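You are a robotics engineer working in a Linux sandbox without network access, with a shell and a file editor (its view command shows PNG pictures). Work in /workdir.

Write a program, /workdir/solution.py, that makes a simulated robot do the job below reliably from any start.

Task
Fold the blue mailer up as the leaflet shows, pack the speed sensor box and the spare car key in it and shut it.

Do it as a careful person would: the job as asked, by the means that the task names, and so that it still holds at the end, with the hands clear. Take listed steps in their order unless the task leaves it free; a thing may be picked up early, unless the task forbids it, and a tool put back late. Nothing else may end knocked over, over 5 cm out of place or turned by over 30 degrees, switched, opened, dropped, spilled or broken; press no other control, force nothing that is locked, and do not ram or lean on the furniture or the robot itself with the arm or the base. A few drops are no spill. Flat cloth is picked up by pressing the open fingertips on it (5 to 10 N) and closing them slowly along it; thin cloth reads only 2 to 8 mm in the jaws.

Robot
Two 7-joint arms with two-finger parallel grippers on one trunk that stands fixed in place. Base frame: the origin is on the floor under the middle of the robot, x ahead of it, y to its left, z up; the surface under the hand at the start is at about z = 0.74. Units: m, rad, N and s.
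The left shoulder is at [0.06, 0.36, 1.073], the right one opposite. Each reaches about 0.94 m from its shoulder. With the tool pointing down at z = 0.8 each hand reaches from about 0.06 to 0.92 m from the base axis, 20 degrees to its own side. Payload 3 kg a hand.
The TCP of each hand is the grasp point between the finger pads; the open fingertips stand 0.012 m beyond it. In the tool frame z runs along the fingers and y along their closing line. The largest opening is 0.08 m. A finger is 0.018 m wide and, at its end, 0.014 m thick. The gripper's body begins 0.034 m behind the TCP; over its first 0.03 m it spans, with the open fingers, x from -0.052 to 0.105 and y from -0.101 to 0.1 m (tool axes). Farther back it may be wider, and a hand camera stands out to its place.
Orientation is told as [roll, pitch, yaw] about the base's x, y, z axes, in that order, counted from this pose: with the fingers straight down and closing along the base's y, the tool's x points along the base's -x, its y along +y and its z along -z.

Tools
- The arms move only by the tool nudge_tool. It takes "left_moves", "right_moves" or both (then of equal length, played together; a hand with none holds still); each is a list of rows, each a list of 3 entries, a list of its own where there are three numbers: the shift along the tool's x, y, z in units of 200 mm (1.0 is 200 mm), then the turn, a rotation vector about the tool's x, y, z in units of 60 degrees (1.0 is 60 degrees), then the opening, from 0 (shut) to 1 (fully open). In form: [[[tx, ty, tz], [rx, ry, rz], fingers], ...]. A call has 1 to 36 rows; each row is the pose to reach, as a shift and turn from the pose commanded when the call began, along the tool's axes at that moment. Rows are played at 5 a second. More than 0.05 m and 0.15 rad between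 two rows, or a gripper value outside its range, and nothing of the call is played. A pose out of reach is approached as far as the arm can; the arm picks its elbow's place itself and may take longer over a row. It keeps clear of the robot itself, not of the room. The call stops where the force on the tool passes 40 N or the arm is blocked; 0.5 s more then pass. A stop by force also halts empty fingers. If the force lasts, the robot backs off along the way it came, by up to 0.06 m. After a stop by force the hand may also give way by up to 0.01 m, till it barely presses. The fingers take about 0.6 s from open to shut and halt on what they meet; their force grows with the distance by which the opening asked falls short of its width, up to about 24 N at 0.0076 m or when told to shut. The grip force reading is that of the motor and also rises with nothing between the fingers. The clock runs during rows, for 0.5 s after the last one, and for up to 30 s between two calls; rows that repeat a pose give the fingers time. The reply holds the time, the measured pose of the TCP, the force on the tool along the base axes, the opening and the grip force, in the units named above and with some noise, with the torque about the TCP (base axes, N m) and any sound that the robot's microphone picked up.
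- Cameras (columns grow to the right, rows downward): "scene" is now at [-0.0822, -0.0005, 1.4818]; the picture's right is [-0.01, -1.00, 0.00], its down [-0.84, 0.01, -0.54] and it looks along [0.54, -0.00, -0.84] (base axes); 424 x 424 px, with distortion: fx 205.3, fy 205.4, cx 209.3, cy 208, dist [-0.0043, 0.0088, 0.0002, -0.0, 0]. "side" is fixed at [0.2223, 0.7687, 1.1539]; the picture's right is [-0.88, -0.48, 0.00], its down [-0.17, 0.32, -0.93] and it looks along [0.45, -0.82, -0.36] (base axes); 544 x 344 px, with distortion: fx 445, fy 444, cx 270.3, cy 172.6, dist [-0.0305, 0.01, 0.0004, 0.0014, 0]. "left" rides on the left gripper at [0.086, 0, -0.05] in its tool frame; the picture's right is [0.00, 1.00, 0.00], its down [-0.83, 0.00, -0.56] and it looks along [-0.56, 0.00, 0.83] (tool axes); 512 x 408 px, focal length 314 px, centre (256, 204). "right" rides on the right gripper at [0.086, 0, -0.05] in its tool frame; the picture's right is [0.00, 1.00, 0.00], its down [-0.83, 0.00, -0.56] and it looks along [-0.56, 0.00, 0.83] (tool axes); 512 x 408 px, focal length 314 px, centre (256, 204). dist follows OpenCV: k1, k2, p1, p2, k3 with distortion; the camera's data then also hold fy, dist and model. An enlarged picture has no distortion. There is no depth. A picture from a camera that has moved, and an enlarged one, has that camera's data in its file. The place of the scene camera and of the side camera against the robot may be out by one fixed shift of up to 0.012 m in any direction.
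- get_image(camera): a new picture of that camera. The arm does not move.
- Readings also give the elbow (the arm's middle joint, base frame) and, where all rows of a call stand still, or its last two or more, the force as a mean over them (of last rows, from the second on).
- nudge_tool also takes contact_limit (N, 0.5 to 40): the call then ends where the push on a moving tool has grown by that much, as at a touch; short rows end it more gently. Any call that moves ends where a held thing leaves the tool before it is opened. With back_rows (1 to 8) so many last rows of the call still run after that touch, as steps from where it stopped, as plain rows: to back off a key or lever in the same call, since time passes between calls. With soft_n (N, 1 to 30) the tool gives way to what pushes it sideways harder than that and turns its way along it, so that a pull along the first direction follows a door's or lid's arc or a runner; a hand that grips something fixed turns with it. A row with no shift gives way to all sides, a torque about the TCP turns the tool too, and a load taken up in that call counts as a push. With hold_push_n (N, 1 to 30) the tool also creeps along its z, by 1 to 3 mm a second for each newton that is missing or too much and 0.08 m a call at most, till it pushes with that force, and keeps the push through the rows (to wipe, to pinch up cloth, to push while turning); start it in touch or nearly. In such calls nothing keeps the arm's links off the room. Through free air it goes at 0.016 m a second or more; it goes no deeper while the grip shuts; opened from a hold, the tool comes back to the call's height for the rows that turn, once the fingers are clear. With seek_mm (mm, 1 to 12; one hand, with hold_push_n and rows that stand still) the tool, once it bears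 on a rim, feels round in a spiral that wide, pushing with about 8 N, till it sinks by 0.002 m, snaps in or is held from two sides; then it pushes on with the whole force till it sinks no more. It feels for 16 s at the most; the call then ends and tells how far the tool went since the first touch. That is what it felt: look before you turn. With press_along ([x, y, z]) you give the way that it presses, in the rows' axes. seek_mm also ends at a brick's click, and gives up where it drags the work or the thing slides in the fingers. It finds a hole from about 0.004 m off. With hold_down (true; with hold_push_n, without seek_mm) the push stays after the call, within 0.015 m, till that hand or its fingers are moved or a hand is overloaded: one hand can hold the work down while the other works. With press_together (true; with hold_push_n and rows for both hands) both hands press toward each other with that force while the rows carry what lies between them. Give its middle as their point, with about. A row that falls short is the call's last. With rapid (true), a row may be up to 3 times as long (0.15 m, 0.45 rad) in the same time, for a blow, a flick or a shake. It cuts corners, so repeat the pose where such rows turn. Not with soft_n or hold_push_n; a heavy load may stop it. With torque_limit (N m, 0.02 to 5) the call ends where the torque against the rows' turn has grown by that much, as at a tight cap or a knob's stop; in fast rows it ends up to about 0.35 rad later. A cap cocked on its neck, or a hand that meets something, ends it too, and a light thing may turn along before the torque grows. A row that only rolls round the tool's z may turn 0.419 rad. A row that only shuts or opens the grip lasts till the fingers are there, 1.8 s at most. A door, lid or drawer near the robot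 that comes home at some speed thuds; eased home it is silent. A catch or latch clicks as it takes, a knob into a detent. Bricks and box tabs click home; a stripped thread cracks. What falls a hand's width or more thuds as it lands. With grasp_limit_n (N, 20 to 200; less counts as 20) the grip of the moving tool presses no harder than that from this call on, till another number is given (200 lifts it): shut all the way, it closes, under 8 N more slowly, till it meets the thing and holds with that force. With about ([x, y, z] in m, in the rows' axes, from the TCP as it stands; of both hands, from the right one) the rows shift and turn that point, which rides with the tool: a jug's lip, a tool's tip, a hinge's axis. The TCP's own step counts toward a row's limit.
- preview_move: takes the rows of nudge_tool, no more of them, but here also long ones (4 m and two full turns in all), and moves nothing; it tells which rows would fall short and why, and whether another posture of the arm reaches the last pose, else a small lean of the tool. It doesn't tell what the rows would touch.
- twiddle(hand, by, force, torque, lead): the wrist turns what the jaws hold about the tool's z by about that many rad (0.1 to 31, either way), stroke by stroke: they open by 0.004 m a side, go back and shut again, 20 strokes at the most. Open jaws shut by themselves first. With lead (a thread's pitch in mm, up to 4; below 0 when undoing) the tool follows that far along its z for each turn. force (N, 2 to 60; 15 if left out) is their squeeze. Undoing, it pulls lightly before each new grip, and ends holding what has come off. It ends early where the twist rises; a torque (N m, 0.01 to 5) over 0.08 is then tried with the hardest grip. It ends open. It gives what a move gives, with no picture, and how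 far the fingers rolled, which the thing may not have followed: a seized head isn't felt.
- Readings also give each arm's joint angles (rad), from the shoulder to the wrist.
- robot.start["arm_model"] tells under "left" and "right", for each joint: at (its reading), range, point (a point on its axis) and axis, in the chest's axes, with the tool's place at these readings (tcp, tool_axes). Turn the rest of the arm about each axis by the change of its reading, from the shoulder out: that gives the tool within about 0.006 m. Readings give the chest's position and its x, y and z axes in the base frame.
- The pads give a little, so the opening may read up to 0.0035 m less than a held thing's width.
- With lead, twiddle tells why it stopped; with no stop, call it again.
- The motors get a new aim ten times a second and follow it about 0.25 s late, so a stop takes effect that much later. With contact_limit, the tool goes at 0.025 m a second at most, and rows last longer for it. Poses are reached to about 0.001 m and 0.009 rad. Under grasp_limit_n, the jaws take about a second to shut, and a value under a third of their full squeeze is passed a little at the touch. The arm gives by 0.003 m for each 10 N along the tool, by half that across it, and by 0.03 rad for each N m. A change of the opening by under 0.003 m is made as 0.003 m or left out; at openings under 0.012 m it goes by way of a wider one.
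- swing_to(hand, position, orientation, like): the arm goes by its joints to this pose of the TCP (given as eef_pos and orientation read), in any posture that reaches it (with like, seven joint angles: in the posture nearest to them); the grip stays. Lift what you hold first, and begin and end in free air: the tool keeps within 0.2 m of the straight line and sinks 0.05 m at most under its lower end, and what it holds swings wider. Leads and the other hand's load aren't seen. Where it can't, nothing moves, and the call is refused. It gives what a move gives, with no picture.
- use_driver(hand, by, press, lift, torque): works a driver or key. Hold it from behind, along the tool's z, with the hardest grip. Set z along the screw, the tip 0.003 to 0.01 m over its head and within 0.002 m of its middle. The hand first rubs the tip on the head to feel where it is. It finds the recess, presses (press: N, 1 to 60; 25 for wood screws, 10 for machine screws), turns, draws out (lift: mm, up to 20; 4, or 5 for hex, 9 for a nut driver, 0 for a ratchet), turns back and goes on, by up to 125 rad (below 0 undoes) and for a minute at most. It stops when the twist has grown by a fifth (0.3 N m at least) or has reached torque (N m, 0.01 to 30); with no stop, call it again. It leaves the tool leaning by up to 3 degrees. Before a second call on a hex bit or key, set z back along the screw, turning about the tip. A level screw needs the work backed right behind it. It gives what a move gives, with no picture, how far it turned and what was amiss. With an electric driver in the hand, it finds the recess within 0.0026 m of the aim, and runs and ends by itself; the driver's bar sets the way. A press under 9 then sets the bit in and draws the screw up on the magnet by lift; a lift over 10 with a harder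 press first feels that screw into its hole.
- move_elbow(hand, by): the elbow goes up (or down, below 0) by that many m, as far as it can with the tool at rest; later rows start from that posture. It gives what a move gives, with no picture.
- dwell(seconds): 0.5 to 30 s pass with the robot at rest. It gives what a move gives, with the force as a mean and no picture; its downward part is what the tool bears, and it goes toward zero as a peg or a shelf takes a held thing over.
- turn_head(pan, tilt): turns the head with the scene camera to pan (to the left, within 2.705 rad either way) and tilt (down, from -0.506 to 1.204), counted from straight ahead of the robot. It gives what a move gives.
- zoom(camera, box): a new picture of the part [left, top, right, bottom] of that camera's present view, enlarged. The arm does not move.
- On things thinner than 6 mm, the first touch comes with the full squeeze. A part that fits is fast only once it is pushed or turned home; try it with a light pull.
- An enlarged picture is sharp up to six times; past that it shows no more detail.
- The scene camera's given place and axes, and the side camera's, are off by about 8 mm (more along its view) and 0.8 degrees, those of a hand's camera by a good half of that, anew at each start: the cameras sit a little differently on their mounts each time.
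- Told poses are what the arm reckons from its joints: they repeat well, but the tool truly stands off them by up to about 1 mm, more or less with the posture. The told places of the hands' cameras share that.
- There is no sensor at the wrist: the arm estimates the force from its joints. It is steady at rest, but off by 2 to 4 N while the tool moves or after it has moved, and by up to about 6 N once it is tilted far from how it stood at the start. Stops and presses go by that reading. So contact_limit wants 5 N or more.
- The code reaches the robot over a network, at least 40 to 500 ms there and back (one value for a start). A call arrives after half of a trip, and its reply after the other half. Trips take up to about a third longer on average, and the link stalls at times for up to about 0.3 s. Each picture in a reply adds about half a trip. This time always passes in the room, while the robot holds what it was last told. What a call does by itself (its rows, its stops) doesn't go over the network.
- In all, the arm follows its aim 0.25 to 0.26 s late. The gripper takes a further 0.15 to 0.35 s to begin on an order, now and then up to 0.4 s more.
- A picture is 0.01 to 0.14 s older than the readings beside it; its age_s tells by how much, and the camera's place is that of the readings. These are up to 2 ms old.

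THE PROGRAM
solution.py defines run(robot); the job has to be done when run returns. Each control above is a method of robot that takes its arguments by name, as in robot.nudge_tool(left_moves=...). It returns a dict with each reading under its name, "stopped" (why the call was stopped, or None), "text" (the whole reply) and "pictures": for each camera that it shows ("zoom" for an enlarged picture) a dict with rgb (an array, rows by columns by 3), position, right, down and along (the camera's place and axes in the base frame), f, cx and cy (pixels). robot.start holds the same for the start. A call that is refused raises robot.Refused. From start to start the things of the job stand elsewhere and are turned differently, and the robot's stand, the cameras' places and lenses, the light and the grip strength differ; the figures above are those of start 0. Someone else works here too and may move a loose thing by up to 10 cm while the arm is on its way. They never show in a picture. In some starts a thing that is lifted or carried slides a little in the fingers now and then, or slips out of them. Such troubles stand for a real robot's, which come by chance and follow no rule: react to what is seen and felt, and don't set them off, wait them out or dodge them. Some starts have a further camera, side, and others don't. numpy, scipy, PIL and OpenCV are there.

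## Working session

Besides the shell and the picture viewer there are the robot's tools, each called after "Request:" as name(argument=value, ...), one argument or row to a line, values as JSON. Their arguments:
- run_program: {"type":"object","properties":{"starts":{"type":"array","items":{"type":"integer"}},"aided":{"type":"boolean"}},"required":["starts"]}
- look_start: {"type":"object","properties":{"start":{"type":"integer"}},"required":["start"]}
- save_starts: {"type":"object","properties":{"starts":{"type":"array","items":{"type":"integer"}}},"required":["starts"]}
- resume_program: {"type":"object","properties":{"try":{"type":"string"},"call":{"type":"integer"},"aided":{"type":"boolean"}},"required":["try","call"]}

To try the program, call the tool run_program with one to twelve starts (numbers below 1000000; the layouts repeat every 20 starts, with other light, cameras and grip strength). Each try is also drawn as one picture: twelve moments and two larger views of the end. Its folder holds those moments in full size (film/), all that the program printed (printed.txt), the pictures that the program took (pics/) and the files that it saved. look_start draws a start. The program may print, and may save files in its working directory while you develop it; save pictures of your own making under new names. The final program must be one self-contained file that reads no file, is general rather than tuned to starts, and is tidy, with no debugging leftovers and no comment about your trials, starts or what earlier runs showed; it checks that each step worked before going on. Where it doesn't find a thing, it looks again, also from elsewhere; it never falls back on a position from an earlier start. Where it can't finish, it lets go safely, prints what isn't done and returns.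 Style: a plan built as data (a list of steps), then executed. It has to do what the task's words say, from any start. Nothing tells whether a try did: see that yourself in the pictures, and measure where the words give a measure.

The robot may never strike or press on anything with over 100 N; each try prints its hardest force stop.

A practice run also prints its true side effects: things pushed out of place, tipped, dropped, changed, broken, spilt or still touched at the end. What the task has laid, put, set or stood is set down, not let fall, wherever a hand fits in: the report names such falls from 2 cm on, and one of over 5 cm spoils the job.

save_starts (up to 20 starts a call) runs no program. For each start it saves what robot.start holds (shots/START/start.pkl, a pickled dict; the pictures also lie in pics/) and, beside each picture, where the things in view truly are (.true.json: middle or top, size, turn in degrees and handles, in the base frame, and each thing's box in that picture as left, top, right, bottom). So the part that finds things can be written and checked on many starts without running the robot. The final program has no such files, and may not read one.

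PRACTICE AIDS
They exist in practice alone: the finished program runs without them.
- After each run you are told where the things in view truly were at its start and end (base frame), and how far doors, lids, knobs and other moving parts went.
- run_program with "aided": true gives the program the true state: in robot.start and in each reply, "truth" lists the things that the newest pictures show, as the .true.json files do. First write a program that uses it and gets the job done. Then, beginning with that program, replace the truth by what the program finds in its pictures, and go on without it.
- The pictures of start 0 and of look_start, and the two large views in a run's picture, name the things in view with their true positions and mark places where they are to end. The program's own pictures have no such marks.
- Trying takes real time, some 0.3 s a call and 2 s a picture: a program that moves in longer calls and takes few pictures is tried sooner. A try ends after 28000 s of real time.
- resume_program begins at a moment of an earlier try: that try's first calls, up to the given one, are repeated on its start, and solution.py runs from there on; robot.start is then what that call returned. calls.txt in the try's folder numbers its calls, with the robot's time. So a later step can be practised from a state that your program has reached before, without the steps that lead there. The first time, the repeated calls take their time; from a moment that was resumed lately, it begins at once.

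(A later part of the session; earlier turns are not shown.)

```bash
cd /workdir && wc -l src/*.py && cat src/core.py
```

```text
  217 src/core.py
   97 src/model.py
  665 src/steps.py
  240 src/vision.py
 1219 total
import re
from collections import namedtuple
from contextlib import suppress

import cv2
import numpy as np
from scipy.spatial.transform import Rotation
from scipy.stats import theilslopes

# Lengths are in mm and angles in degrees; heights count from the table top.
TABLE = np.array([0.0, 0.0, 740.0])
TIP = np.array([0.0, 0.0, 12.5])          # fingertips, in the tool frame
DOWN = np.diag([-1.0, 1.0, -1.0])         # tool axes with the fingers straight down
X, Y, Z = np.eye(3)
HAND = {1: "left", -1: "right"}
POSTURE = np.array([0.0, -0.15, 0.0, 2.5, 0.0, 0.8, 0.0])   # joints of the left arm, elbow up
STIFFNESS = 3.0                           # N per mm along the tool


class Trouble(Exception):
    """A step did not go as planned."""


def vec(*values):
    return np.array(values, float)


def turn(axis, degrees):
    return Rotation.from_rotvec(np.radians(degrees) * np.asarray(axis, float)).as_matrix()


def sin(degrees):
    return np.sin(np.radians(degrees))


def cos(degrees):
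    return np.cos(np.radians(degrees))


def wrap(degrees, period=360.0):
    return (degrees + period / 2) % period - period / 2


def span(first, last, step):
    return np.linspace(first, last, int(np.ceil(abs(last - first) / step)) + 1)


# ---------------------------------------------------------------- hand poses
# A pose is [x, y, z, lean x, lean y, yaw, opening]: the point between the
# fingertips, the way the wrist leans, the turn about the tool and the jaw gap.

def axes(p):
    return turn((-p[4], p[3], 0), 1) @ turn(Z, p[5]) @ DOWN


def pose(x, y, z, lean=(0, 0), yaw=0, gap=0, point=(0, 0, 0)):
    """The pose that puts a point of the hand (tool axes, from the tips) at x, y, z."""
    p = vec(x, y, z, *lean, yaw, gap)
    p[:3] -= axes(p) @ vec(*point)
    return p


def pose_of(tips, frame, near_yaw, gap):
    up = -frame[:, 2]
    lean = up[:2] / max(np.hypot(*up[:2]), 1e-9) * np.degrees(np.arccos(np.clip(up[2], -1, 1)))
    level = turn((lean[1], -lean[0], 0), 1) @ frame @ DOWN
    yaw = near_yaw + wrap(np.degrees(np.arctan2(level[1, 0], level[0, 0])) - near_yaw)
    return vec(*tips, *lean, yaw, gap)


def swung(p, axis, degrees, pivot):
    """A pose turned about an axis through pivot."""
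    spin = turn(axis, degrees)
    return pose_of(vec(*pivot) + spin @ (p[:3] - pivot), spin @ axes(p), p[5], p[6])


def shifted(p, x=0, y=0, z=0, back=0, gap=None):
    q = p + vec(x, y, z, 0, 0, 0, 0)
    q[:3] -= back * axes(p)[:, 2]
    q[6] = p[6] if gap is None else gap
    return q


def placed(site, p, side=1):
    """A pose given in the frame at site (x, y, heading), mirrored for side -1."""
    p = p * vec(1, side, 1, 1, side, side, 1)
    spin = turn(Z, site[2])[:2, :2]
    return vec(*(site[:2] + spin @ p[:2]), p[2], *(spin @ p[3:5]), p[5] + site[2], p[6])


def legs_at(site, side, legs):
    """Poses placed at site, with the speeds between them left as they are."""
    return [leg if np.isscalar(leg) else placed(site, leg, side) for leg in legs]


class Rig:
    """Both arms, driven through poses; hands are named by their side, 1 or -1."""

    def __init__(self, robot):
        self.robot = robot
        self.reading = robot.start
        self.clicks = 0
        self.aim = {side: self.measured(side, 0) for side in HAND}

    def tool(self, side):
        """Measured axes and TCP of a hand."""
        name = HAND[side]
        spin = Rotation.from_euler("xyz", self.reading[name + "_orientation"]).as_matrix()
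        return spin @ DOWN, 1000 * vec(*self.reading[name + "_eef_pos"]) - TABLE

    def measured(self, side, near_yaw):
        frame, tcp = self.tool(side)
        return pose_of(tcp + frame @ TIP, frame, near_yaw, self.gap(side))

    def gap(self, side):
        return 1000 * self.reading[HAND[side] + "_opening"]

    def force(self, side):
        name = HAND[side]
        return vec(*self.reading.get(name + "_mean force", self.reading[name + "_contact_force"]))

    def limbs(self):
        """Capsules (end, end, radius) that cover both arms."""
        for side, name in HAND.items():
            frame, tcp = self.tool(side)
            jaw = self.gap(side) / 2 + 7
            roll = turn(Z, side * np.degrees(self.reading[name + "_joint angles"][6]))
            wrist = roll @ (88, 0, -207)
            for first, last, radius in (((0, jaw, 0), (0, jaw, -30), 22), ((0, -jaw, 0), (0, -jaw, -30), 22),
                                        ((0, -80, -65), (0, 80, -65), 48), ((86, 0, -55), (0, 0, -110), 42),
                                        ((0, 0, -130), (0, 0, -250), 68), (wrist - 75 * roll[:, 1], wrist + 75 * roll[:, 1], 70)):
                yield tcp + frame @ first, tcp + frame @ last, radius
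            yield tcp + frame @ wrist, 1000 * vec(*self.reading[name + "_elbow"]) - TABLE, 105

    def lag(self, side):
        """How far the hand stands from its aim."""
        return self.measured(side, self.aim[side][5])[:3] - self.aim[side][:3]

    def settle(self, side):
        """Takes the measured pose of a hand as its aim, as the robot does after a stop."""
        self.aim[side][:6] = self.measured(side, self.aim[side][5])[:6]

    def home(self, side):
        """Gives a free hand its aim anew as an absolute pose, with the arm in its usual posture."""
        p = self.aim[side]
        self.reading = self.robot.swing_to(
            hand=HAND[side], position=((shifted(p, back=TIP[2])[:3] + TABLE) / 1000).tolist(),
            orientation=Rotation.from_matrix(axes(p) @ DOWN).as_euler("xyz").tolist(),
            like=(POSTURE * [side, 1, side, 1, side, 1, side]).tolist())

    def rows(self, side, poses, speed):
        rows, last = [], self.aim[side]
        for p in poses:
            shift = np.linalg.norm(shifted(p, back=TIP[2])[:3] - shifted(last, back=TIP[2])[:3])
            swing = np.linalg.norm(p[3:5] - last[3:5]) + abs(p[5] - last[5])
            count = max(1, int(np.ceil(max(shift / (speed / 5), swing / 8.2) - 1e-6)))
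            rows += [last + (p - last) * (i + 1) / count for i in range(count)]
            last = p
        return rows

    def play(self, paths, carrying=False, **options):
        """Plays rows for one or both hands; tells whether they ran to their end."""
        length = max(map(len, paths.values()))
        paths = {side: rows + rows[-1:] * (length - len(rows)) for side, rows in paths.items()}
        while length := len(next(iter(paths.values()))):
            count = min(length, 36)
            while any(abs(rows[count - 1][3:6] - self.aim[side][3:6]).sum() > 170 for side, rows in paths.items()):
                count -= 1
            moves = {HAND[side] + "_moves": [self.row(side, p) for p in rows[:count]] for side, rows in paths.items()}
            self.reading = self.robot.nudge_tool(**moves, **options)
            self.clicks += "heard: click" in self.reading["text"]
            stop = self.reading["stopped"] or next(
                (line for line in self.reading["text"].splitlines() if "out of reach" in line), None)
            if stop:
                count = min(count, int((re.findall(r"row (\d+)", stop) or [count])[0]))
            for side, rows in paths.items():
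                self.aim[side] = rows[count - 1].copy()
                if stop:
                    self.settle(side)
            if not stop:
                paths = {side: rows[count:] for side, rows in paths.items()}
            elif "left the tool" in stop and not carrying:
                paths = {side: [self.aim[side] + (rows[count - 1] - self.aim[side]) * share for share in (1 / 3, 2 / 3, 1)]
                         + rows[count:] for side, rows in paths.items()}
            elif "contact_limit" in options and "out of reach" not in stop:
                return False
            else:
                raise Trouble(stop)
        return True

    def row(self, side, p):
        start, frame = shifted(self.aim[side], back=TIP[2])[:3], axes(self.aim[side])
        return [((shifted(p, back=TIP[2])[:3] - start) @ frame / 200).tolist(),
                (Rotation.from_matrix(frame.T @ axes(p)).as_rotvec(degrees=True) / 60).tolist(),
                float(np.clip(p[6] / 80, 0, 1))]

    def move(self, side, *legs, **options):
        """Moves through legs: poses, each with the last speed (mm/s) named before it."""
        return self.play({side: self.route(side, legs)}, **options)

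    def move_both(self, legs):
        self.play({side: self.route(side, own) for side, own in legs.items()})

    def route(self, side, legs):
        rows, start, speed = [], self.aim[side], 220
        for leg in legs:
            if np.isscalar(leg):
                speed = leg
            else:
                rows += self.rows(side, [leg], speed)
                self.aim[side] = leg
        self.aim[side] = start
        return rows

    def wait(self, seconds):
        self.reading = self.robot.dwell(seconds=seconds)
```

```bash
cd /workdir && cat src/model.py
```

```text
# ---------------------------------------------------------------- the mailer
# Its frame lies in the middle of the floor panel: u toward the lid, v to the left.
CARD = 3.0
HALF_DEPTH = 51.5
CENTROID = vec(55, 0)                     # of the flat blank

Item = namedtuple("Item", "name size colour")
SENSOR = Item("speed sensor box", (100, 40, 20), "green")
KEY = Item("spare car key", (68, 36, 16), "black")


def rect(u0, u1, v0, v1):
    return [(u0, v0), (u1, v0), (u1, v1), (u0, v1)]


def mailer_panels():
    """For each panel of the flat blank: its parent, a point and the axis of its crease, its outline."""
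    panels = {
        "floor": (None, None, None, rect(-51.5, 51.5, -88.2, 88.2)),
        "front": ("floor", (-51.5, 0), Y, rect(-113, -51.5, -84.7, 84.7)),
        "back": ("floor", (51.5, 0), -Y, rect(51.5, 112, -84.7, 84.7)),
        "lid": ("back", (112, 0), -Y, rect(112, 212, -77, 77)),
        "flap": ("lid", (212, 0), -Y, [(212, -72), (247, -72), (260, -67), (266.5, -54),
                                       (266.5, 54), (260, 67), (247, 72), (212, 72)]),
    }
    ear = [(53.2, 84.7), (110, 84.7), (110, 107), (94.5, 132), (53.2, 132)]
    wing = [(114, 77), (120, 95), (135, 113), (158, 128), (188, 128), (207, 77)]
    for side, name in HAND.items():
        for part, parent, crease, outline in (
                ("front ear", "front", 84.7, [(-u, v) for u, v in ear]),
                ("back ear", "back", 84.7, ear),
                ("wing", "lid", 77, wing),
                ("outer", "floor", 88.2, rect(-52.5, 52.5, 88.2, 149.5)),
                ("top", name + " outer", 149.5, rect(-48, 48, 149.5, 156)),
                ("inner", name + " top", 156, [(-48, 156), (48, 156), (45.5, 215.5), (-45.5, 215.5)])):
            panels[f"{name} {part}"] = (parent, (0, side * crease), side * X, [(u, side * v) for u, v in outline])
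    return panels


PANELS = mailer_panels()


def panel_frames(folds):
    """Rotation and shift that take each panel from the flat blank to its folded place."""
    frames = {}
    for name, (parent, point, axis, _) in PANELS.items():
        if parent is None:
            frames[name] = np.eye(3), np.zeros(3)
            continue
        spin, pivot = turn(axis, folds.get(name, 0)), vec(*point, CARD / 2)
        outer_spin, outer_shift = frames[parent]
        frames[name] = outer_spin @ spin, outer_shift + outer_spin @ (pivot - spin @ pivot)
    return frames


def touching(point, normal, lean=(0, 0), yaw=0, gap=0, finger=0):
    """The pose in which a fingertip (finger 1 or -1; 0 for both) touches a face at point."""
    way = axes(pose(0, 0, 0, lean, yaw)).T @ normal
    half_width = 7 if finger else 14 + gap / 2
    depth = 6 * abs(way[0]) + 3 * np.hypot(way[0], way[2]) + half_width * abs(way[1]) + 12 * max(way[2], 0)
    return pose(*(point + depth * normal), lean, yaw, gap, point=(0, finger * (gap / 2 + 7), -3))


def behind(folds, panel, u, v, **hand):
    """The pose in which a fingertip touches the outer face of a panel at u, v of the flat blank."""
    spin, shift = panel_frames(folds)[panel]
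    return touching(spin @ vec(u, v, 0) + shift, -spin[:, 2], **hand)


def blend(first, last, share):
    share = np.clip(share, 0, 1)
    return vec(*first) * (1 - share) + vec(*last) * share


def on_front_wall(angle, gap, depth=20, v=-45, out=25):
    """The pose in which the right hand, leaning out to its side, has the front wall between its pads."""
    upright = pose(-HALF_DEPTH, v, 63 - depth, (0, -out), 90, gap)
    return swung(upright, Y, angle - 90, (-HALF_DEPTH, 0, CARD / 2))


SIDE_GRIP = pose(-18, -85, 44, lean=(-33, 0), gap=36)


def spot(site, point):
    """Where a point of the frame at site lies on the table."""
    return site[:2] + turn(Z, site[2])[:2, :2] @ point


def within(site, point):
    """Where a point of the table lies in the frame at site."""
    return (point[:2] - site[:2]) @ turn(Z, site[2])[:2, :2]


def apart(site, other):
    """How far two sites differ, in mm at 100 mm from their middle."""
    return np.linalg.norm(site[:2] - other[:2]) + 100 * abs(np.radians(wrap(site[2] - other[2])))
```

```bash
cd /workdir && cat src/vision.py
```

```text
# ---------------------------------------------------------------- seeing
# Things are measured by drawing them as a camera would see them and
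# adjusting the drawing till it covers the right colours in the picture.
WOOD = vec(125, 100, 73)                  # the table top under white light
MAP_CORNER, MAP_SIZE = vec(250, -560), vec(760, 1120)
FINE = 2                                  # drawings have this many pixels to one of the picture


class View:
    """A picture, sorted by colour, with its camera and the part of it that the arms leave free."""

    def __init__(self, picture, error=np.zeros(6), limbs=(), rows=None):
        rgb = cv2.GaussianBlur(picture["rgb"][:rows].astype(np.float32), (0, 0), 0.6)
        warm = rgb[..., 0] > 1.3 * rgb[..., 2] + 4
        if warm.mean() < 0.02:
            raise Trouble("the table is not in view")
        red, green, blue = cv2.split((rgb * WOOD / np.median(rgb[warm], 0)).astype(np.float32))
        cool = (blue - red) / (blue + red + 12)
        self.blue = np.clip((cool - 0.09) / 0.16, 0, 1) * (blue > green)
        self.wood = np.clip((-cool - 0.05) / 0.12, 0, 1)
        self.foreign = (1 - self.wood) * (1 - self.blue)
        self.green = (green > 1.25 * red + 4) & (green > blue)
        self.light = green
        self.picture = picture
        self.correct(error)
        hidden = self.canvas()
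        for *ends, radius in limbs:
            beads = np.linspace(*ends, 12)
            for centre, depth in zip(self.project(beads), (beads - self.eye) @ self.frame[2]):
                if depth > radius:
                    cv2.circle(hidden, tuple(map(int, FINE * centre)), int(FINE * radius * picture["f"] / depth), 255, -1)
        self.free = 1 - self.shrunk(hidden)

    def correct(self, error):
        """Puts the camera off its told place by error: a shift and a turn in its own axes."""
        told = np.array([self.picture[key] for key in ("right", "down", "along")])
        self.eye = 1000 * vec(*self.picture["position"]) - TABLE + error[:3] @ told
        self.frame = turn(error[3:], 1) @ told

    def project(self, points):
        local = (points - self.eye) @ self.frame.T
        return local[..., :2] / np.maximum(local[..., 2:], 1) * self.picture["f"] + (self.picture["cx"], self.picture["cy"])

    def canvas(self):
        return np.zeros(FINE * np.array(self.blue.shape), np.uint8)

    def shrunk(self, canvas):
        return cv2.resize(canvas, self.blue.shape[::-1], interpolation=cv2.INTER_AREA).astype(np.float32) / 255

    def paint(self, canvas, points, value):
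        """Fills the outline of a convex body."""
        corners = np.round(16 * (FINE * self.project(points) - 0.5)).astype(np.int32)
        cv2.fillConvexPoly(canvas, cv2.convexHull(corners), value, shift=4)

    def from_above(self, layer, step, height=0):
        """A layer of the picture as a map of the table, with x down its rows and y along them."""
        x, y = np.meshgrid(*[np.arange(0, size, step) for size in MAP_SIZE], indexing="ij")
        pixels = self.project(np.dstack([x + MAP_CORNER[0], y + MAP_CORNER[1], np.full(x.shape, height)])) - 0.5
        return cv2.remap(layer.astype(np.float32), pixels.astype(np.float32), None, cv2.INTER_LINEAR)


def cut_edges():
    """For each panel, short pieces of its rim that are no creases: their ends and outward normals."""
    outlines = {name: np.array(panel[3], np.float32) for name, panel in PANELS.items()}
    edges = {}
    for name, outline in outlines.items():
        pieces = []
        for first, last in zip(outline, np.roll(outline, -1, 0)):
            length = np.linalg.norm(last - first)
            normal = vec(last[1] - first[1], first[0] - last[0]) / length
            normal *= np.sign(normal @ (first - outline.mean(0)))
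            ends = np.linspace(first, last, int(length / 8) + 2)
            for a, b in zip(ends, ends[1:]):
                beyond = tuple(map(float, (a + b) / 2 + 0.5 * normal))
                if all(cv2.pointPolygonTest(other, beyond, False) < 0 for other in outlines.values()):
                    pieces.append([(*a, 0), (*b, 0), (*b, CARD), (*a, CARD), (*normal, 0)])
        edges[name] = np.array(pieces).reshape(-1, 5, 3)
    return edges


CUT_EDGES = cut_edges()


def draw_mailer(view, site, folds):
    """Where the view shows blue card: on the panels, but not on their cut edges."""
    canvas, heading = view.canvas(), turn(Z, site[2])
    frames = {name: (heading @ spin, heading @ shift + (site[0], site[1], 0))
              for name, (spin, shift) in panel_frames(folds).items()}
    pieces = []
    for name, (spin, shift) in frames.items():
        corners = np.array([(u, v, w) for u, v in PANELS[name][3] for w in (0, CARD)]) @ spin.T + shift
        view.paint(canvas, np.maximum(corners, (-np.inf, -np.inf, CARD)), 255)
        own = CUT_EDGES[name] @ spin.T
        own[:, :4] += shift
        pieces.append(own[np.einsum("ij,ij->i", own[:, 4], view.eye - own[:, 0]) > 0])
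    pieces = np.concatenate(pieces)
    middles = pieces[:, :4].mean(1) + 0.5 * pieces[:, 4]
    shown = np.ones(len(pieces), bool)
    for name, (spin, shift) in frames.items():
        near, far = (middles - shift) @ spin - CARD / 2 * Z, (view.eye - shift) @ spin - CARD / 2 * Z
        crossing = near[:, :2] + (far - near)[:, :2] * near[:, 2:] / (near[:, 2:] - far[2])
        outline = np.array(PANELS[name][3])
        along, out = np.roll(outline, -1, 0) - outline, crossing[:, None] - outline
        hand = along[:, 0] * out[..., 1] - along[:, 1] * out[..., 0]
        shown &= ~((near[:, 2] * far[2] < 0) & ((hand > 0).all(1) | (hand < 0).all(1)))
    for piece in pieces[shown]:
        view.paint(canvas, piece[:4], 0)
    return view.shrunk(canvas)


def draw_block(view, site, size):
    canvas = view.canvas()
    corners = np.array([(x, y, z) for x in (-0.5, 0.5) for y in (-0.5, 0.5) for z in (0, 1)]) * size
    view.paint(canvas, corners @ turn(Z, site[2]).T + (site[0], site[1], 0), 255)
    return view.shrunk(canvas)


def align(differences, guess, spread, nudge, scales=(8, 4, 2, 1)):
    """The values near guess (within about spread) that make the difference pictures smallest.

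    A change of a value by its nudge moves the drawing by about a pixel."""
    def misfit(values, scale):
        small = [cv2.resize(image, None, fx=1 / scale, fy=1 / scale, interpolation=cv2.INTER_AREA)
                 for image in differences(values)]
        return np.concatenate([scale * cv2.GaussianBlur(image, (0, 0), 1).ravel() for image in small]
                              + [2 * (values - guess) / spread])

    values = guess.copy()
    for scale in scales:
        for _ in range(4):
            steps = np.diag(nudge * scale / 2)
            slopes = np.array([(misfit(values + step, scale) - misfit(values - step, scale)) / 2 for step in steps])
            change = -np.linalg.solve(slopes @ slopes.T, slopes @ misfit(values, scale))
            values = values + np.clip(change, -4, 4) @ steps
            if abs(change).max() < 0.5:
                break
    return values


def search_mailer(view, folds, headings):
    """The rough site of the mailer anywhere on the table."""
    step, reach, middle = 4, 70, vec(590, 0)
    row, column = ((middle - MAP_CORNER) / step).astype(int)
    table = np.pad(view.from_above((2 * view.blue - 1) * view.free, step), reach)
    found = []
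    for heading in headings:
        drawing = view.from_above(draw_mailer(view, (*middle, heading), folds), step)
        pattern = drawing[row - reach:row + reach + 1, column - reach:column + reach + 1]
        _, score, _, place = cv2.minMaxLoc(cv2.matchTemplate(table, pattern, cv2.TM_CCORR))
        found.append((score, *(MAP_CORNER + step * vec(*place[::-1])), heading))
    return vec(*max(found)[1:])


def mismatch(view, drawing):
    """The share of a drawing of the mailer that lies on bare wood."""
    return (drawing * view.wood * view.free).sum() / max((drawing * view.free).sum(), 1)


def fit_mailer(view, site, folds, loose):
    """The site and the folds that fit the view; loose maps each fold in doubt to the angles that it may have."""
    names = list(loose)

    def differences(values):
        drawing = draw_mailer(view, values[:3], {**folds, **dict(zip(names, values[3:]))})
        return [(drawing - view.blue) * view.free]

    values = vec(*site, *[folds.get(name, 0) for name in names])
    spread, nudge = vec(30, 30, 10, *[10] * len(names)), vec(1, 1, 0.4, *[1] * len(names))
    for scales in ((8, 4), (2, 1)):
        for index, name in enumerate(names, 3):
            trials = [np.where(np.arange(len(values)) == index, angle, values) for angle in (values[index], *loose[name])]
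            values = min(trials, key=lambda trial: (cv2.GaussianBlur(differences(trial)[0], (0, 0), 2) ** 2).sum())
        values = align(differences, values, spread, nudge, scales)
    return values[:3], {**folds, **dict(zip(names, values[3:]))}


def find_edge(view):
    """The x of the table's front edge: where its dark face ends and its top begins."""
    wood, light = view.from_above(view.wood, 1), view.from_above(view.light, 1)
    blue = view.from_above(view.blue, 1)
    edges = []
    for y in range(-360, 360, 40):
        strip = np.s_[:, int(y - MAP_CORNER[1]):int(y - MAP_CORNER[1]) + 40]
        start = np.argmax(np.convolve(wood[strip].mean(1) > 0.6, np.ones(40), "valid") > 39)
        if start and blue[strip][start - 10:start + 50].max() < 0.5:
            rise = np.gradient(np.median(light[strip], 1))[start + 6:start + 40]
            edges.append((y + 20, MAP_CORNER[0] + start + 6 + np.argmax(rise)))
    if len(edges) < 5:
        raise Trouble("the table's edge is not in view")
    return theilslopes(*np.array(edges).T[::-1], method="joint").intercept


def find_item(view, item, edge):
    """The site of an item that the view shows on the table or in the mailer, else None."""
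    step, height = 2, item.size[2] / 2
    spots = view.from_above(view.foreign * view.free, step, height) > 0.5
    spots[:int((edge + 10 - MAP_CORNER[0]) / step)] = False
    spots = cv2.morphologyEx(spots.astype(np.uint8), cv2.MORPH_OPEN, np.ones((7, 7), np.uint8))
    green, dark = view.from_above(view.green, step, height), view.from_above(view.light < 70, step, height)
    count, labels = cv2.connectedComponents(spots)
    found = []
    for label in range(1, count):
        patch = labels == label
        (x, y), sides, angle = cv2.minAreaRect((np.argwhere(patch) * step + MAP_CORNER).astype(np.float32))
        doubt = abs(max(sides) - item.size[0] - 3) + abs(min(sides) - item.size[1] - 5)
        colour = "green" if green[patch].mean() > 0.12 else "black" if dark[patch].mean() > 0.4 else None
        if doubt < 28 and colour == item.colour:
            found.append((doubt, x, y, angle + 90 * (sides[1] > sides[0])))
    if not found:
        return None
    return align(lambda site: [(draw_block(view, site, item.size) - view.foreign) * view.free],
                 vec(*min(found)[1:]), vec(20, 20, 20), vec(1, 1, 1.5), (4, 2, 1))


def calibrate(views, sites):
    """How each camera sits off its told place, from its views of the flat blank and the sites seen in them."""
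    cameras, site = list(views), sites["left"]
    guess = [site] + [vec(*views[name][0].frame @ (*(site - sites[name])[:2], 0), 0, 0, 0) for name in cameras]
    spread = [vec(20, 20, 5)] + [vec(6, 6, 8, 0.6, 0.6, 0.6) * (2 if name == "scene" else 1) for name in cameras]
    nudge = [vec(1, 1, 0.4)] + [vec(1, 1, 3, 0.1, 0.1, 0.4) for name in cameras]
    drawings = {}

    def differences(values):
        for name, error in zip(cameras, values[3:].reshape(-1, 6)):
            key = (name, *values[:3], *error)
            for view in views[name]:
                view.correct(error)
            if key not in drawings:
                drawings[key] = [(draw_mailer(view, values[:3], {}) - view.blue) * view.free for view in views[name]]
            yield from drawings[key]

    values = align(differences, *map(np.concatenate, (guess, spread, nudge)))
    site, errors = values[:3], dict(zip(cameras, values[3:].reshape(-1, 6)))
    for name, error in errors.items():
        for view in views[name]:
            view.correct(error)
            if mismatch(view, draw_mailer(view, site, {})) > 0.008:
                raise Trouble("the cameras disagree on where the blank lies")
    return site, errors
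```

```bash
cd /workdir && sed -n 1,340p src/steps.py
```

```text
# ---------------------------------------------------------------- the work
class Job:
    """The steps of the job and what is known of the mailer.

    Poses are written for the left hand working on the left side while the right one
    helps; side -1 mirrors them."""

    def __init__(self, robot):
        self.robot = robot
        self.rig = Rig(robot)
        self.errors = {name: np.zeros(6) for name in ("scene", *HAND.values())}
        self.scene = None                 # a whole view of the scene camera
        self.edge = None                  # x of the table's front edge
        self.site = None                  # x, y and heading of the mailer
        self.folds = {}                   # angles of the creases that have been worked
        self.locked = set()               # creases that can't move any more
        self.anchor = None                # the site as the helping hand holds it
        self.held = None                  # the wall that it holds, and the working side
        self.load = None                  # the hand that carries an item, the item and the grip's height

    # -- looking

    def scene_view(self, x, y, z, radius):
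        """An enlarged view of the scene camera round a point."""
        point, size = vec(x, y, z), len(self.scene.blue)
        half = np.clip(radius * self.scene.picture["f"] / np.linalg.norm(point - self.scene.eye), size / 12 + 1, size / 2)
        corner = np.clip(self.scene.project(point) - half, 0, size - 2 * half)
        box = [int(value) for value in (*corner, *(corner.astype(int) + int(2 * half)))]
        picture = self.robot.zoom(camera="scene", box=box)["pictures"]["zoom"]
        return View(picture, self.errors["scene"], self.rig.limbs())

    def hand_view(self, side):
        """The view of a hand's camera, without the part that shows its fingers."""
        picture = self.robot.get_image(camera=HAND[side])["pictures"][HAND[side]]
        return View(picture, self.errors[HAND[side]], rows=int(picture["cy"] + 0.24 * picture["f"]))

    def view_from(self, side, x, y, yaw):
        """Takes a hand's camera to where it has that point of the table in the middle of its view."""
        self.rig.move(side, pose(*spot(vec(x, y, yaw), (-110, 0)), 300, yaw=yaw, gap=80))
        return self.hand_view(side)

    def locate(self, folds, headings):
        """Searches the whole table for the mailer."""
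        view = self.scene_view(600, 0, 0, 480)
        site = fit_mailer(view, search_mailer(view, folds, headings), folds, {})[0]
        return site, view

    def mailer_view(self):
        flat = self.folds.get("back", 0) < 60
        return self.scene_view(*spot(self.site, (50 if flat else 20, 0)), 40 if flat else 70, 255 if flat else 235)

    def look(self, doubtful=()):
        """Measures the site and the folds; those named may have any angle."""
        loose = {name: () for name in self.folds if name not in self.locked}
        loose.update({name: span(-20, 120, 5) for name in doubtful})
        for again in (False, True):
            if again:
                self.site = self.locate(self.folds, self.site[2] + span(-48, 48, 6))[0]
            view = self.mailer_view()
            site, folds = fit_mailer(view, self.site, self.folds, loose)
            if mismatch(view, draw_mailer(view, site, folds)) < 0.02:
                self.site, self.folds = site, folds
                return
        raise Trouble("the mailer does not look as it should")

    def confirm(self):
        """A last look, with the hands near, whether the mailer still stands where it was seen."""
        view = self.mailer_view()
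        if mismatch(view, draw_mailer(view, self.site, self.folds)) > 0.02:
            raise Trouble("the mailer has moved")

    def amiss(self, folds):
        """Looks, and names the folds that are out of their ranges."""
        self.look(folds)
        return [f"the {name} stands at {self.folds[name]:.0f} degrees"
                for name, (least, most) in folds.items() if not least <= self.folds[name] <= most]

    def look_inside(self, side):
        """A view into the box from above."""
        self.work(side, pose(-30, 260, 260, yaw=-45, gap=80))
        view = self.view_from(side, *self.site[:2], -side * 90)
        self.work(side, pose(-30, 260, 260, yaw=-45, gap=80))
        self.rest(side)
        return view

    def packed(self, item, site):
        """The corners of an item in the mailer's frame if it lies in the box, else None."""
        if site is None or (abs(within(self.site, site)) > (50, 80)).any():
            return None
        length, width = item.size[:2]
        return np.array([within(self.site, spot(site, corner)) for corner in rect(-length / 2, length / 2, -width / 2, width / 2)])

    def find(self, item):
        """The site of an item; it is searched with the scene camera, then with those of the hands."""
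        first = 1 if item is SENSOR else -1
        for close in (False, True):
            for side in (first, -first):
                if close:
                    view = self.view_from(side, self.edge + 200, side * 300, 0)
                    self.rest(side)
                else:
                    view = self.scene_view(self.edge + 200, side * 250, 0, 330)
                site = find_item(view, item, self.edge)
                if site is not None:
                    return site
        raise Trouble(f"the {item.name} is not to be seen")

    def survey(self):
        """Finds the blank and the table's edge, and learns from the blank how the cameras sit."""
        def aside(side):
            return [pose(330, side * 540, 280, gap=80)]

        self.errors = {name: np.zeros(6) for name in self.errors}
        self.rig.move_both({side: aside(side) for side in HAND})
        for side in HAND:
            self.rig.home(side)
        self.robot.turn_head(pan=0.0, tilt=0.85)
        self.scene = View(self.robot.get_image(camera="scene")["pictures"]["scene"])
        self.site, table = self.locate({}, range(0, 360, 6))
        middle = spot(self.site, CENTROID)
        views = {name: [] for name in self.errors}
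        views["scene"].append(self.scene_view(*middle, 0, 280))
        for side, name in HAND.items():
            views[name] += [self.view_from(side, *middle, side * yaw) for yaw in (10, -100)]
            self.rig.move(side, *aside(side))
        views["scene"].append(self.scene_view(*middle, 0, 280))
        sites = {name: search_mailer(own[0], {}, self.site[2] + span(-3, 3, 1)) for name, own in views.items()}
        self.site, self.errors = calibrate(views, sites)
        for view in (self.scene, table):
            view.correct(self.errors["scene"])
        self.edge = find_edge(table)

    # -- moving about the mailer

    def work(self, side, *legs, **options):
        return self.rig.move(side, *legs_at(self.site, side, legs), **options)

    def help(self, side, *legs, **options):
        return self.rig.move(-side, *legs_at(self.anchor if self.held else self.site, side, legs), **options)

    def both(self, side, work, help):
        self.rig.move_both({side: legs_at(self.site, side, work),
                            -side: legs_at(self.anchor if self.held else self.site, side, help)})

    def rest(self, *sides):
        """Takes free hands to their places beside the mailer, out of the scene camera's way."""
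        self.rig.move_both({side: [pose(self.edge + 100, side * 360, 210, gap=40)] for side in sides})
        for side in sides:
            self.rig.home(side)

    def lean_on(self, side, p, force):
        """The helping hand comes down on the card at pose p and holds it to the table."""
        self.help(side, shifted(p, z=25), 60, shifted(p, z=4), 7.5, shifted(p, z=-force / STIFFNESS))

    def lift_off(self, hand, height):
        p = self.rig.aim[hand]
        self.rig.move(hand, 40, shifted(p, z=12), 220, shifted(p, z=height))

    def hold_front(self, side):
        """The helping hand takes the front wall and stands it upright."""
        if self.held == ("front", side):
            return
        self.let_go()
        grip = on_front_wall(self.folds["front"], 40)
        self.help(side, pose(-40, -240, 190, yaw=45, gap=40), shifted(grip, z=60))
        self.confirm()
        self.help(side, 80, grip, shifted(grip, gap=0))
        self.grasped("front", side, 0.3, 6)
        self.stand_front(side)

    def upright(self):
        """The angle for the front wall; till it is locked, it leans out enough for the side walls to pass its ears."""
        return 90 if self.locked else 88

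    def stand_front(self, side):
        self.folds["front"] = self.upright()
        upright = on_front_wall(self.upright(), 0)
        self.help(side, 40, shifted(upright, z=1), 7.5, shifted(upright, z=-3))

    def hold_side(self, side):
        """The helping hand takes the side wall on its own side; its body backs the lid."""
        if self.held == ("side", side):
            return
        self.let_go()
        self.help(side, shifted(SIDE_GRIP, y=-70, back=110), shifted(SIDE_GRIP, back=60))
        self.confirm()
        self.help(side, 80, SIDE_GRIP, shifted(SIDE_GRIP, gap=0), 7.5, shifted(SIDE_GRIP, z=-2, gap=0))
        self.grasped("side", side, 2, 14)

    def grasped(self, wall, side, least, most):
        self.held, self.anchor = (wall, side), self.site.copy()
        if not least < self.rig.gap(-side) < most:
            raise Trouble(f"the {wall} wall is not between the fingers")

    def let_go(self):
        """The helping hand, if it holds a wall, leaves it."""
        if not self.held:
            return
        wall, side = self.held
        if wall == "front":
            free = on_front_wall(90 if self.locked else 85, 40)
            self.help(side, 20, shifted(free, gap=0), free, 220, shifted(free, z=70), pose(-60, -220, 190, yaw=45, gap=40))
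        else:
            self.help(side, shifted(SIDE_GRIP, gap=0), SIDE_GRIP, 120, shifted(SIDE_GRIP, back=60), 220, pose(-60, -240, 190))
        self.held = None
        self.rest(-side)
        self.look()

    def draw_to(self, side, x, y):
        """The helping hand draws the mailer over the table by its front wall."""
        self.hold_front(side)
        lifted = shifted(on_front_wall(88 if self.locked else 83, 0), z=2)
        self.help(side, 60, lifted)
        self.site = self.anchor = vec(self.edge + x, y, 0)
        self.help(side, 80, lifted, carrying=True)
        self.stand_front(side)

    def withdraw(self):
        """After trouble, both hands let go and leave the work; an item that is still held is laid aside."""
        holder = self.held and -self.held[1]
        self.held = None
        for side in sorted(HAND, key=lambda side: side == holder):
            p = self.rig.aim[side]
            if self.load and self.load[0] == side and self.rig.gap(side) > 20:
                self.rig.move(side, 60, shifted(p, z=max(150 - p[2], 0) * (abs(p[1]) < 200)), carrying=True)
                self.lay_aside()
                continue
            gap = self.rig.gap(side) + 12 * (p[6] < 35)
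            clear = shifted(p, back=60, gap=gap)
            self.rig.move(side, shifted(p, gap=gap), 60, clear, 150, pose(clear[0], clear[1] + side * 60, 260, yaw=p[5] / 2, gap=gap))
            self.rest(side)
        self.load = None

    # -- making room

    def pick(self, item, site, grip_at, width):
        """Takes an item just off the table, with the grip that grip_at gives for its site and the hand."""
        side = 1 if site[1] > self.site[1] else -1
        self.rest(side)
        for _ in range(4):
            self.rig.move(side, shifted(grip_at(site, side), z=130))
            seen = find_item(self.hand_view(side), item, self.edge)
            if seen is None:
                self.rest(side)
                site = self.find(item)
                continue
            moved, site = np.linalg.norm(seen[:2] - site[:2]) > 15, seen
            if not moved:
                break
        else:
            raise Trouble(f"the {item.name} does not lie still")
        grip = grip_at(site, side)
        self.rig.move(side, shifted(grip, z=35), 40, grip, shifted(grip, gap=0))
        self.rig.move(side, 40, shifted(grip, z=10, gap=0), carrying=True)
        if not width - 7 < self.rig.gap(side) < width + 3:
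            raise Trouble(f"the {item.name} is not between the fingers")
        self.load = side, item, grip[2]
        return side

    def put_aside(self, item):
        def across(site, side):
            return pose(*site[:2], 4, yaw=wrap(site[2] + side * 30, 180) - side * 30, gap=70)

        self.pick(item, self.find(item), across, item.size[1])
        self.lay_aside()

    def lay_aside(self):
        """Lays the item that is held where neither the blank nor the hands will come."""
        side, item, height = self.load
        x, yaw = (210, 0) if item is SENSOR else (90, 90)
        down = pose(self.edge + x, side * 440, height, yaw=-side * yaw)
        self.rig.move(side, 150, shifted(down, z=max(self.rig.aim[side][2] - height, 10)), 80, shifted(down, z=10),
                      20, shifted(down, z=0.5), carrying=True)
        self.load = None
        self.rig.move(side, shifted(down, gap=80), 120, shifted(down, z=40, gap=80), 220, shifted(down, z=130, gap=80))
        seen = find_item(self.hand_view(side), item, self.edge)
        self.rest(side)
        if seen is None or np.linalg.norm(seen[:2] - down[:2]) > 50:
            raise Trouble(f"the {item.name} does not lie aside")

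    def place_blank(self, slack=1):
        """Slides the blank till its front wall hangs over the table's edge and its lid points away."""
        goal = vec(self.edge + 45, -10, 0)
        self.rest(*HAND)
        for _ in range(6):
            self.look()
            if (abs(vec(*(self.site - goal)[:2], wrap(self.site[2]))) < slack * vec(8, 15, 3)).all():
                return
            self.slide_toward(goal)
            self.rest(*HAND)
        raise Trouble("the blank does not come to the table's edge")

    def slide_toward(self, goal):
        """One stroke with the shut fingers of both hands in opposite inner corners of the blank."""
        heading = wrap(self.site[2])
        strokes = []
        for diagonal in (1, -1):
            slant = wrap(heading - 23 * diagonal, 180)
            if abs(slant) <= 70:
                strokes.append((abs(end := np.clip(0, heading - slant - 70, heading - slant + 70)), end, diagonal))
        _, end, diagonal = min(strokes)
        flip = np.sign(spot(self.site, (62 * diagonal, 146))[1] - self.site[1])

        def pin(site, side, slack, z=1.1):
            c, s = abs(cos(site[2])), abs(sin(site[2]))
            corner = vec(diagonal * (56 + 6 * c + 9 * s + slack), 135 + 6 * s + 9 * c + slack)
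            return pose(*spot(site, side * flip * corner), z)

        def hub(angle):
            return vec(*spot(vec(self.edge + 160, goal[1], angle), -CENTROID), angle)

        start = vec(*self.site[:2], heading)
        self.rig.move_both({side: [pin(start, side, 20, 60)] for side in HAND})
        self.look()
        if apart(self.site, start) > 10:
            return
        stations = [start, *map(hub, span(heading, end, 6))] + ([] if end else [goal])
        route = [site for first, last in zip(stations, stations[1:])
                 for site in np.linspace(first, last, int(apart(first, last) / 12) + 2)[1:]]
        self.rig.move_both({side: [100, pin(start, side, 20, 7), 10, pin(start, side, 20), 30, pin(start, side, 2.5),
                                   220, *(pin(site, side, 2.5) for site in route), 5, pin(route[-1], side, 0),
                                   40, pin(route[-1], side, 8), 220, pin(route[-1], side, 8, 60)] for side in HAND})
        self.site = route[-1]

    # -- folding

    def raise_back(self):
        """One hand rocks the blank on the table's edge; the other gets under the lid and lifts the back wall by it."""
        def fork(u, v, z, lean=68):
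            return pose(u, v, z, lean=(0, lean), gap=80, point=(0, 40, 0))

        def under(angle, r=187):
            off = 11 + 3 * cos(angle)
            return fork(HALF_DEPTH + r * cos(angle) + off * sin(angle), 52 - min(angle, 90) / 18,
                        1.5 + r * sin(angle) - off * cos(angle), np.interp(angle, (25, 55), (68, 50)))

        self.place_blank(slack=1.3)
        overhang = 103 - (self.site[0] - self.edge)
        tip = pose(-103, -40, 10, lean=(-10, 0))
```

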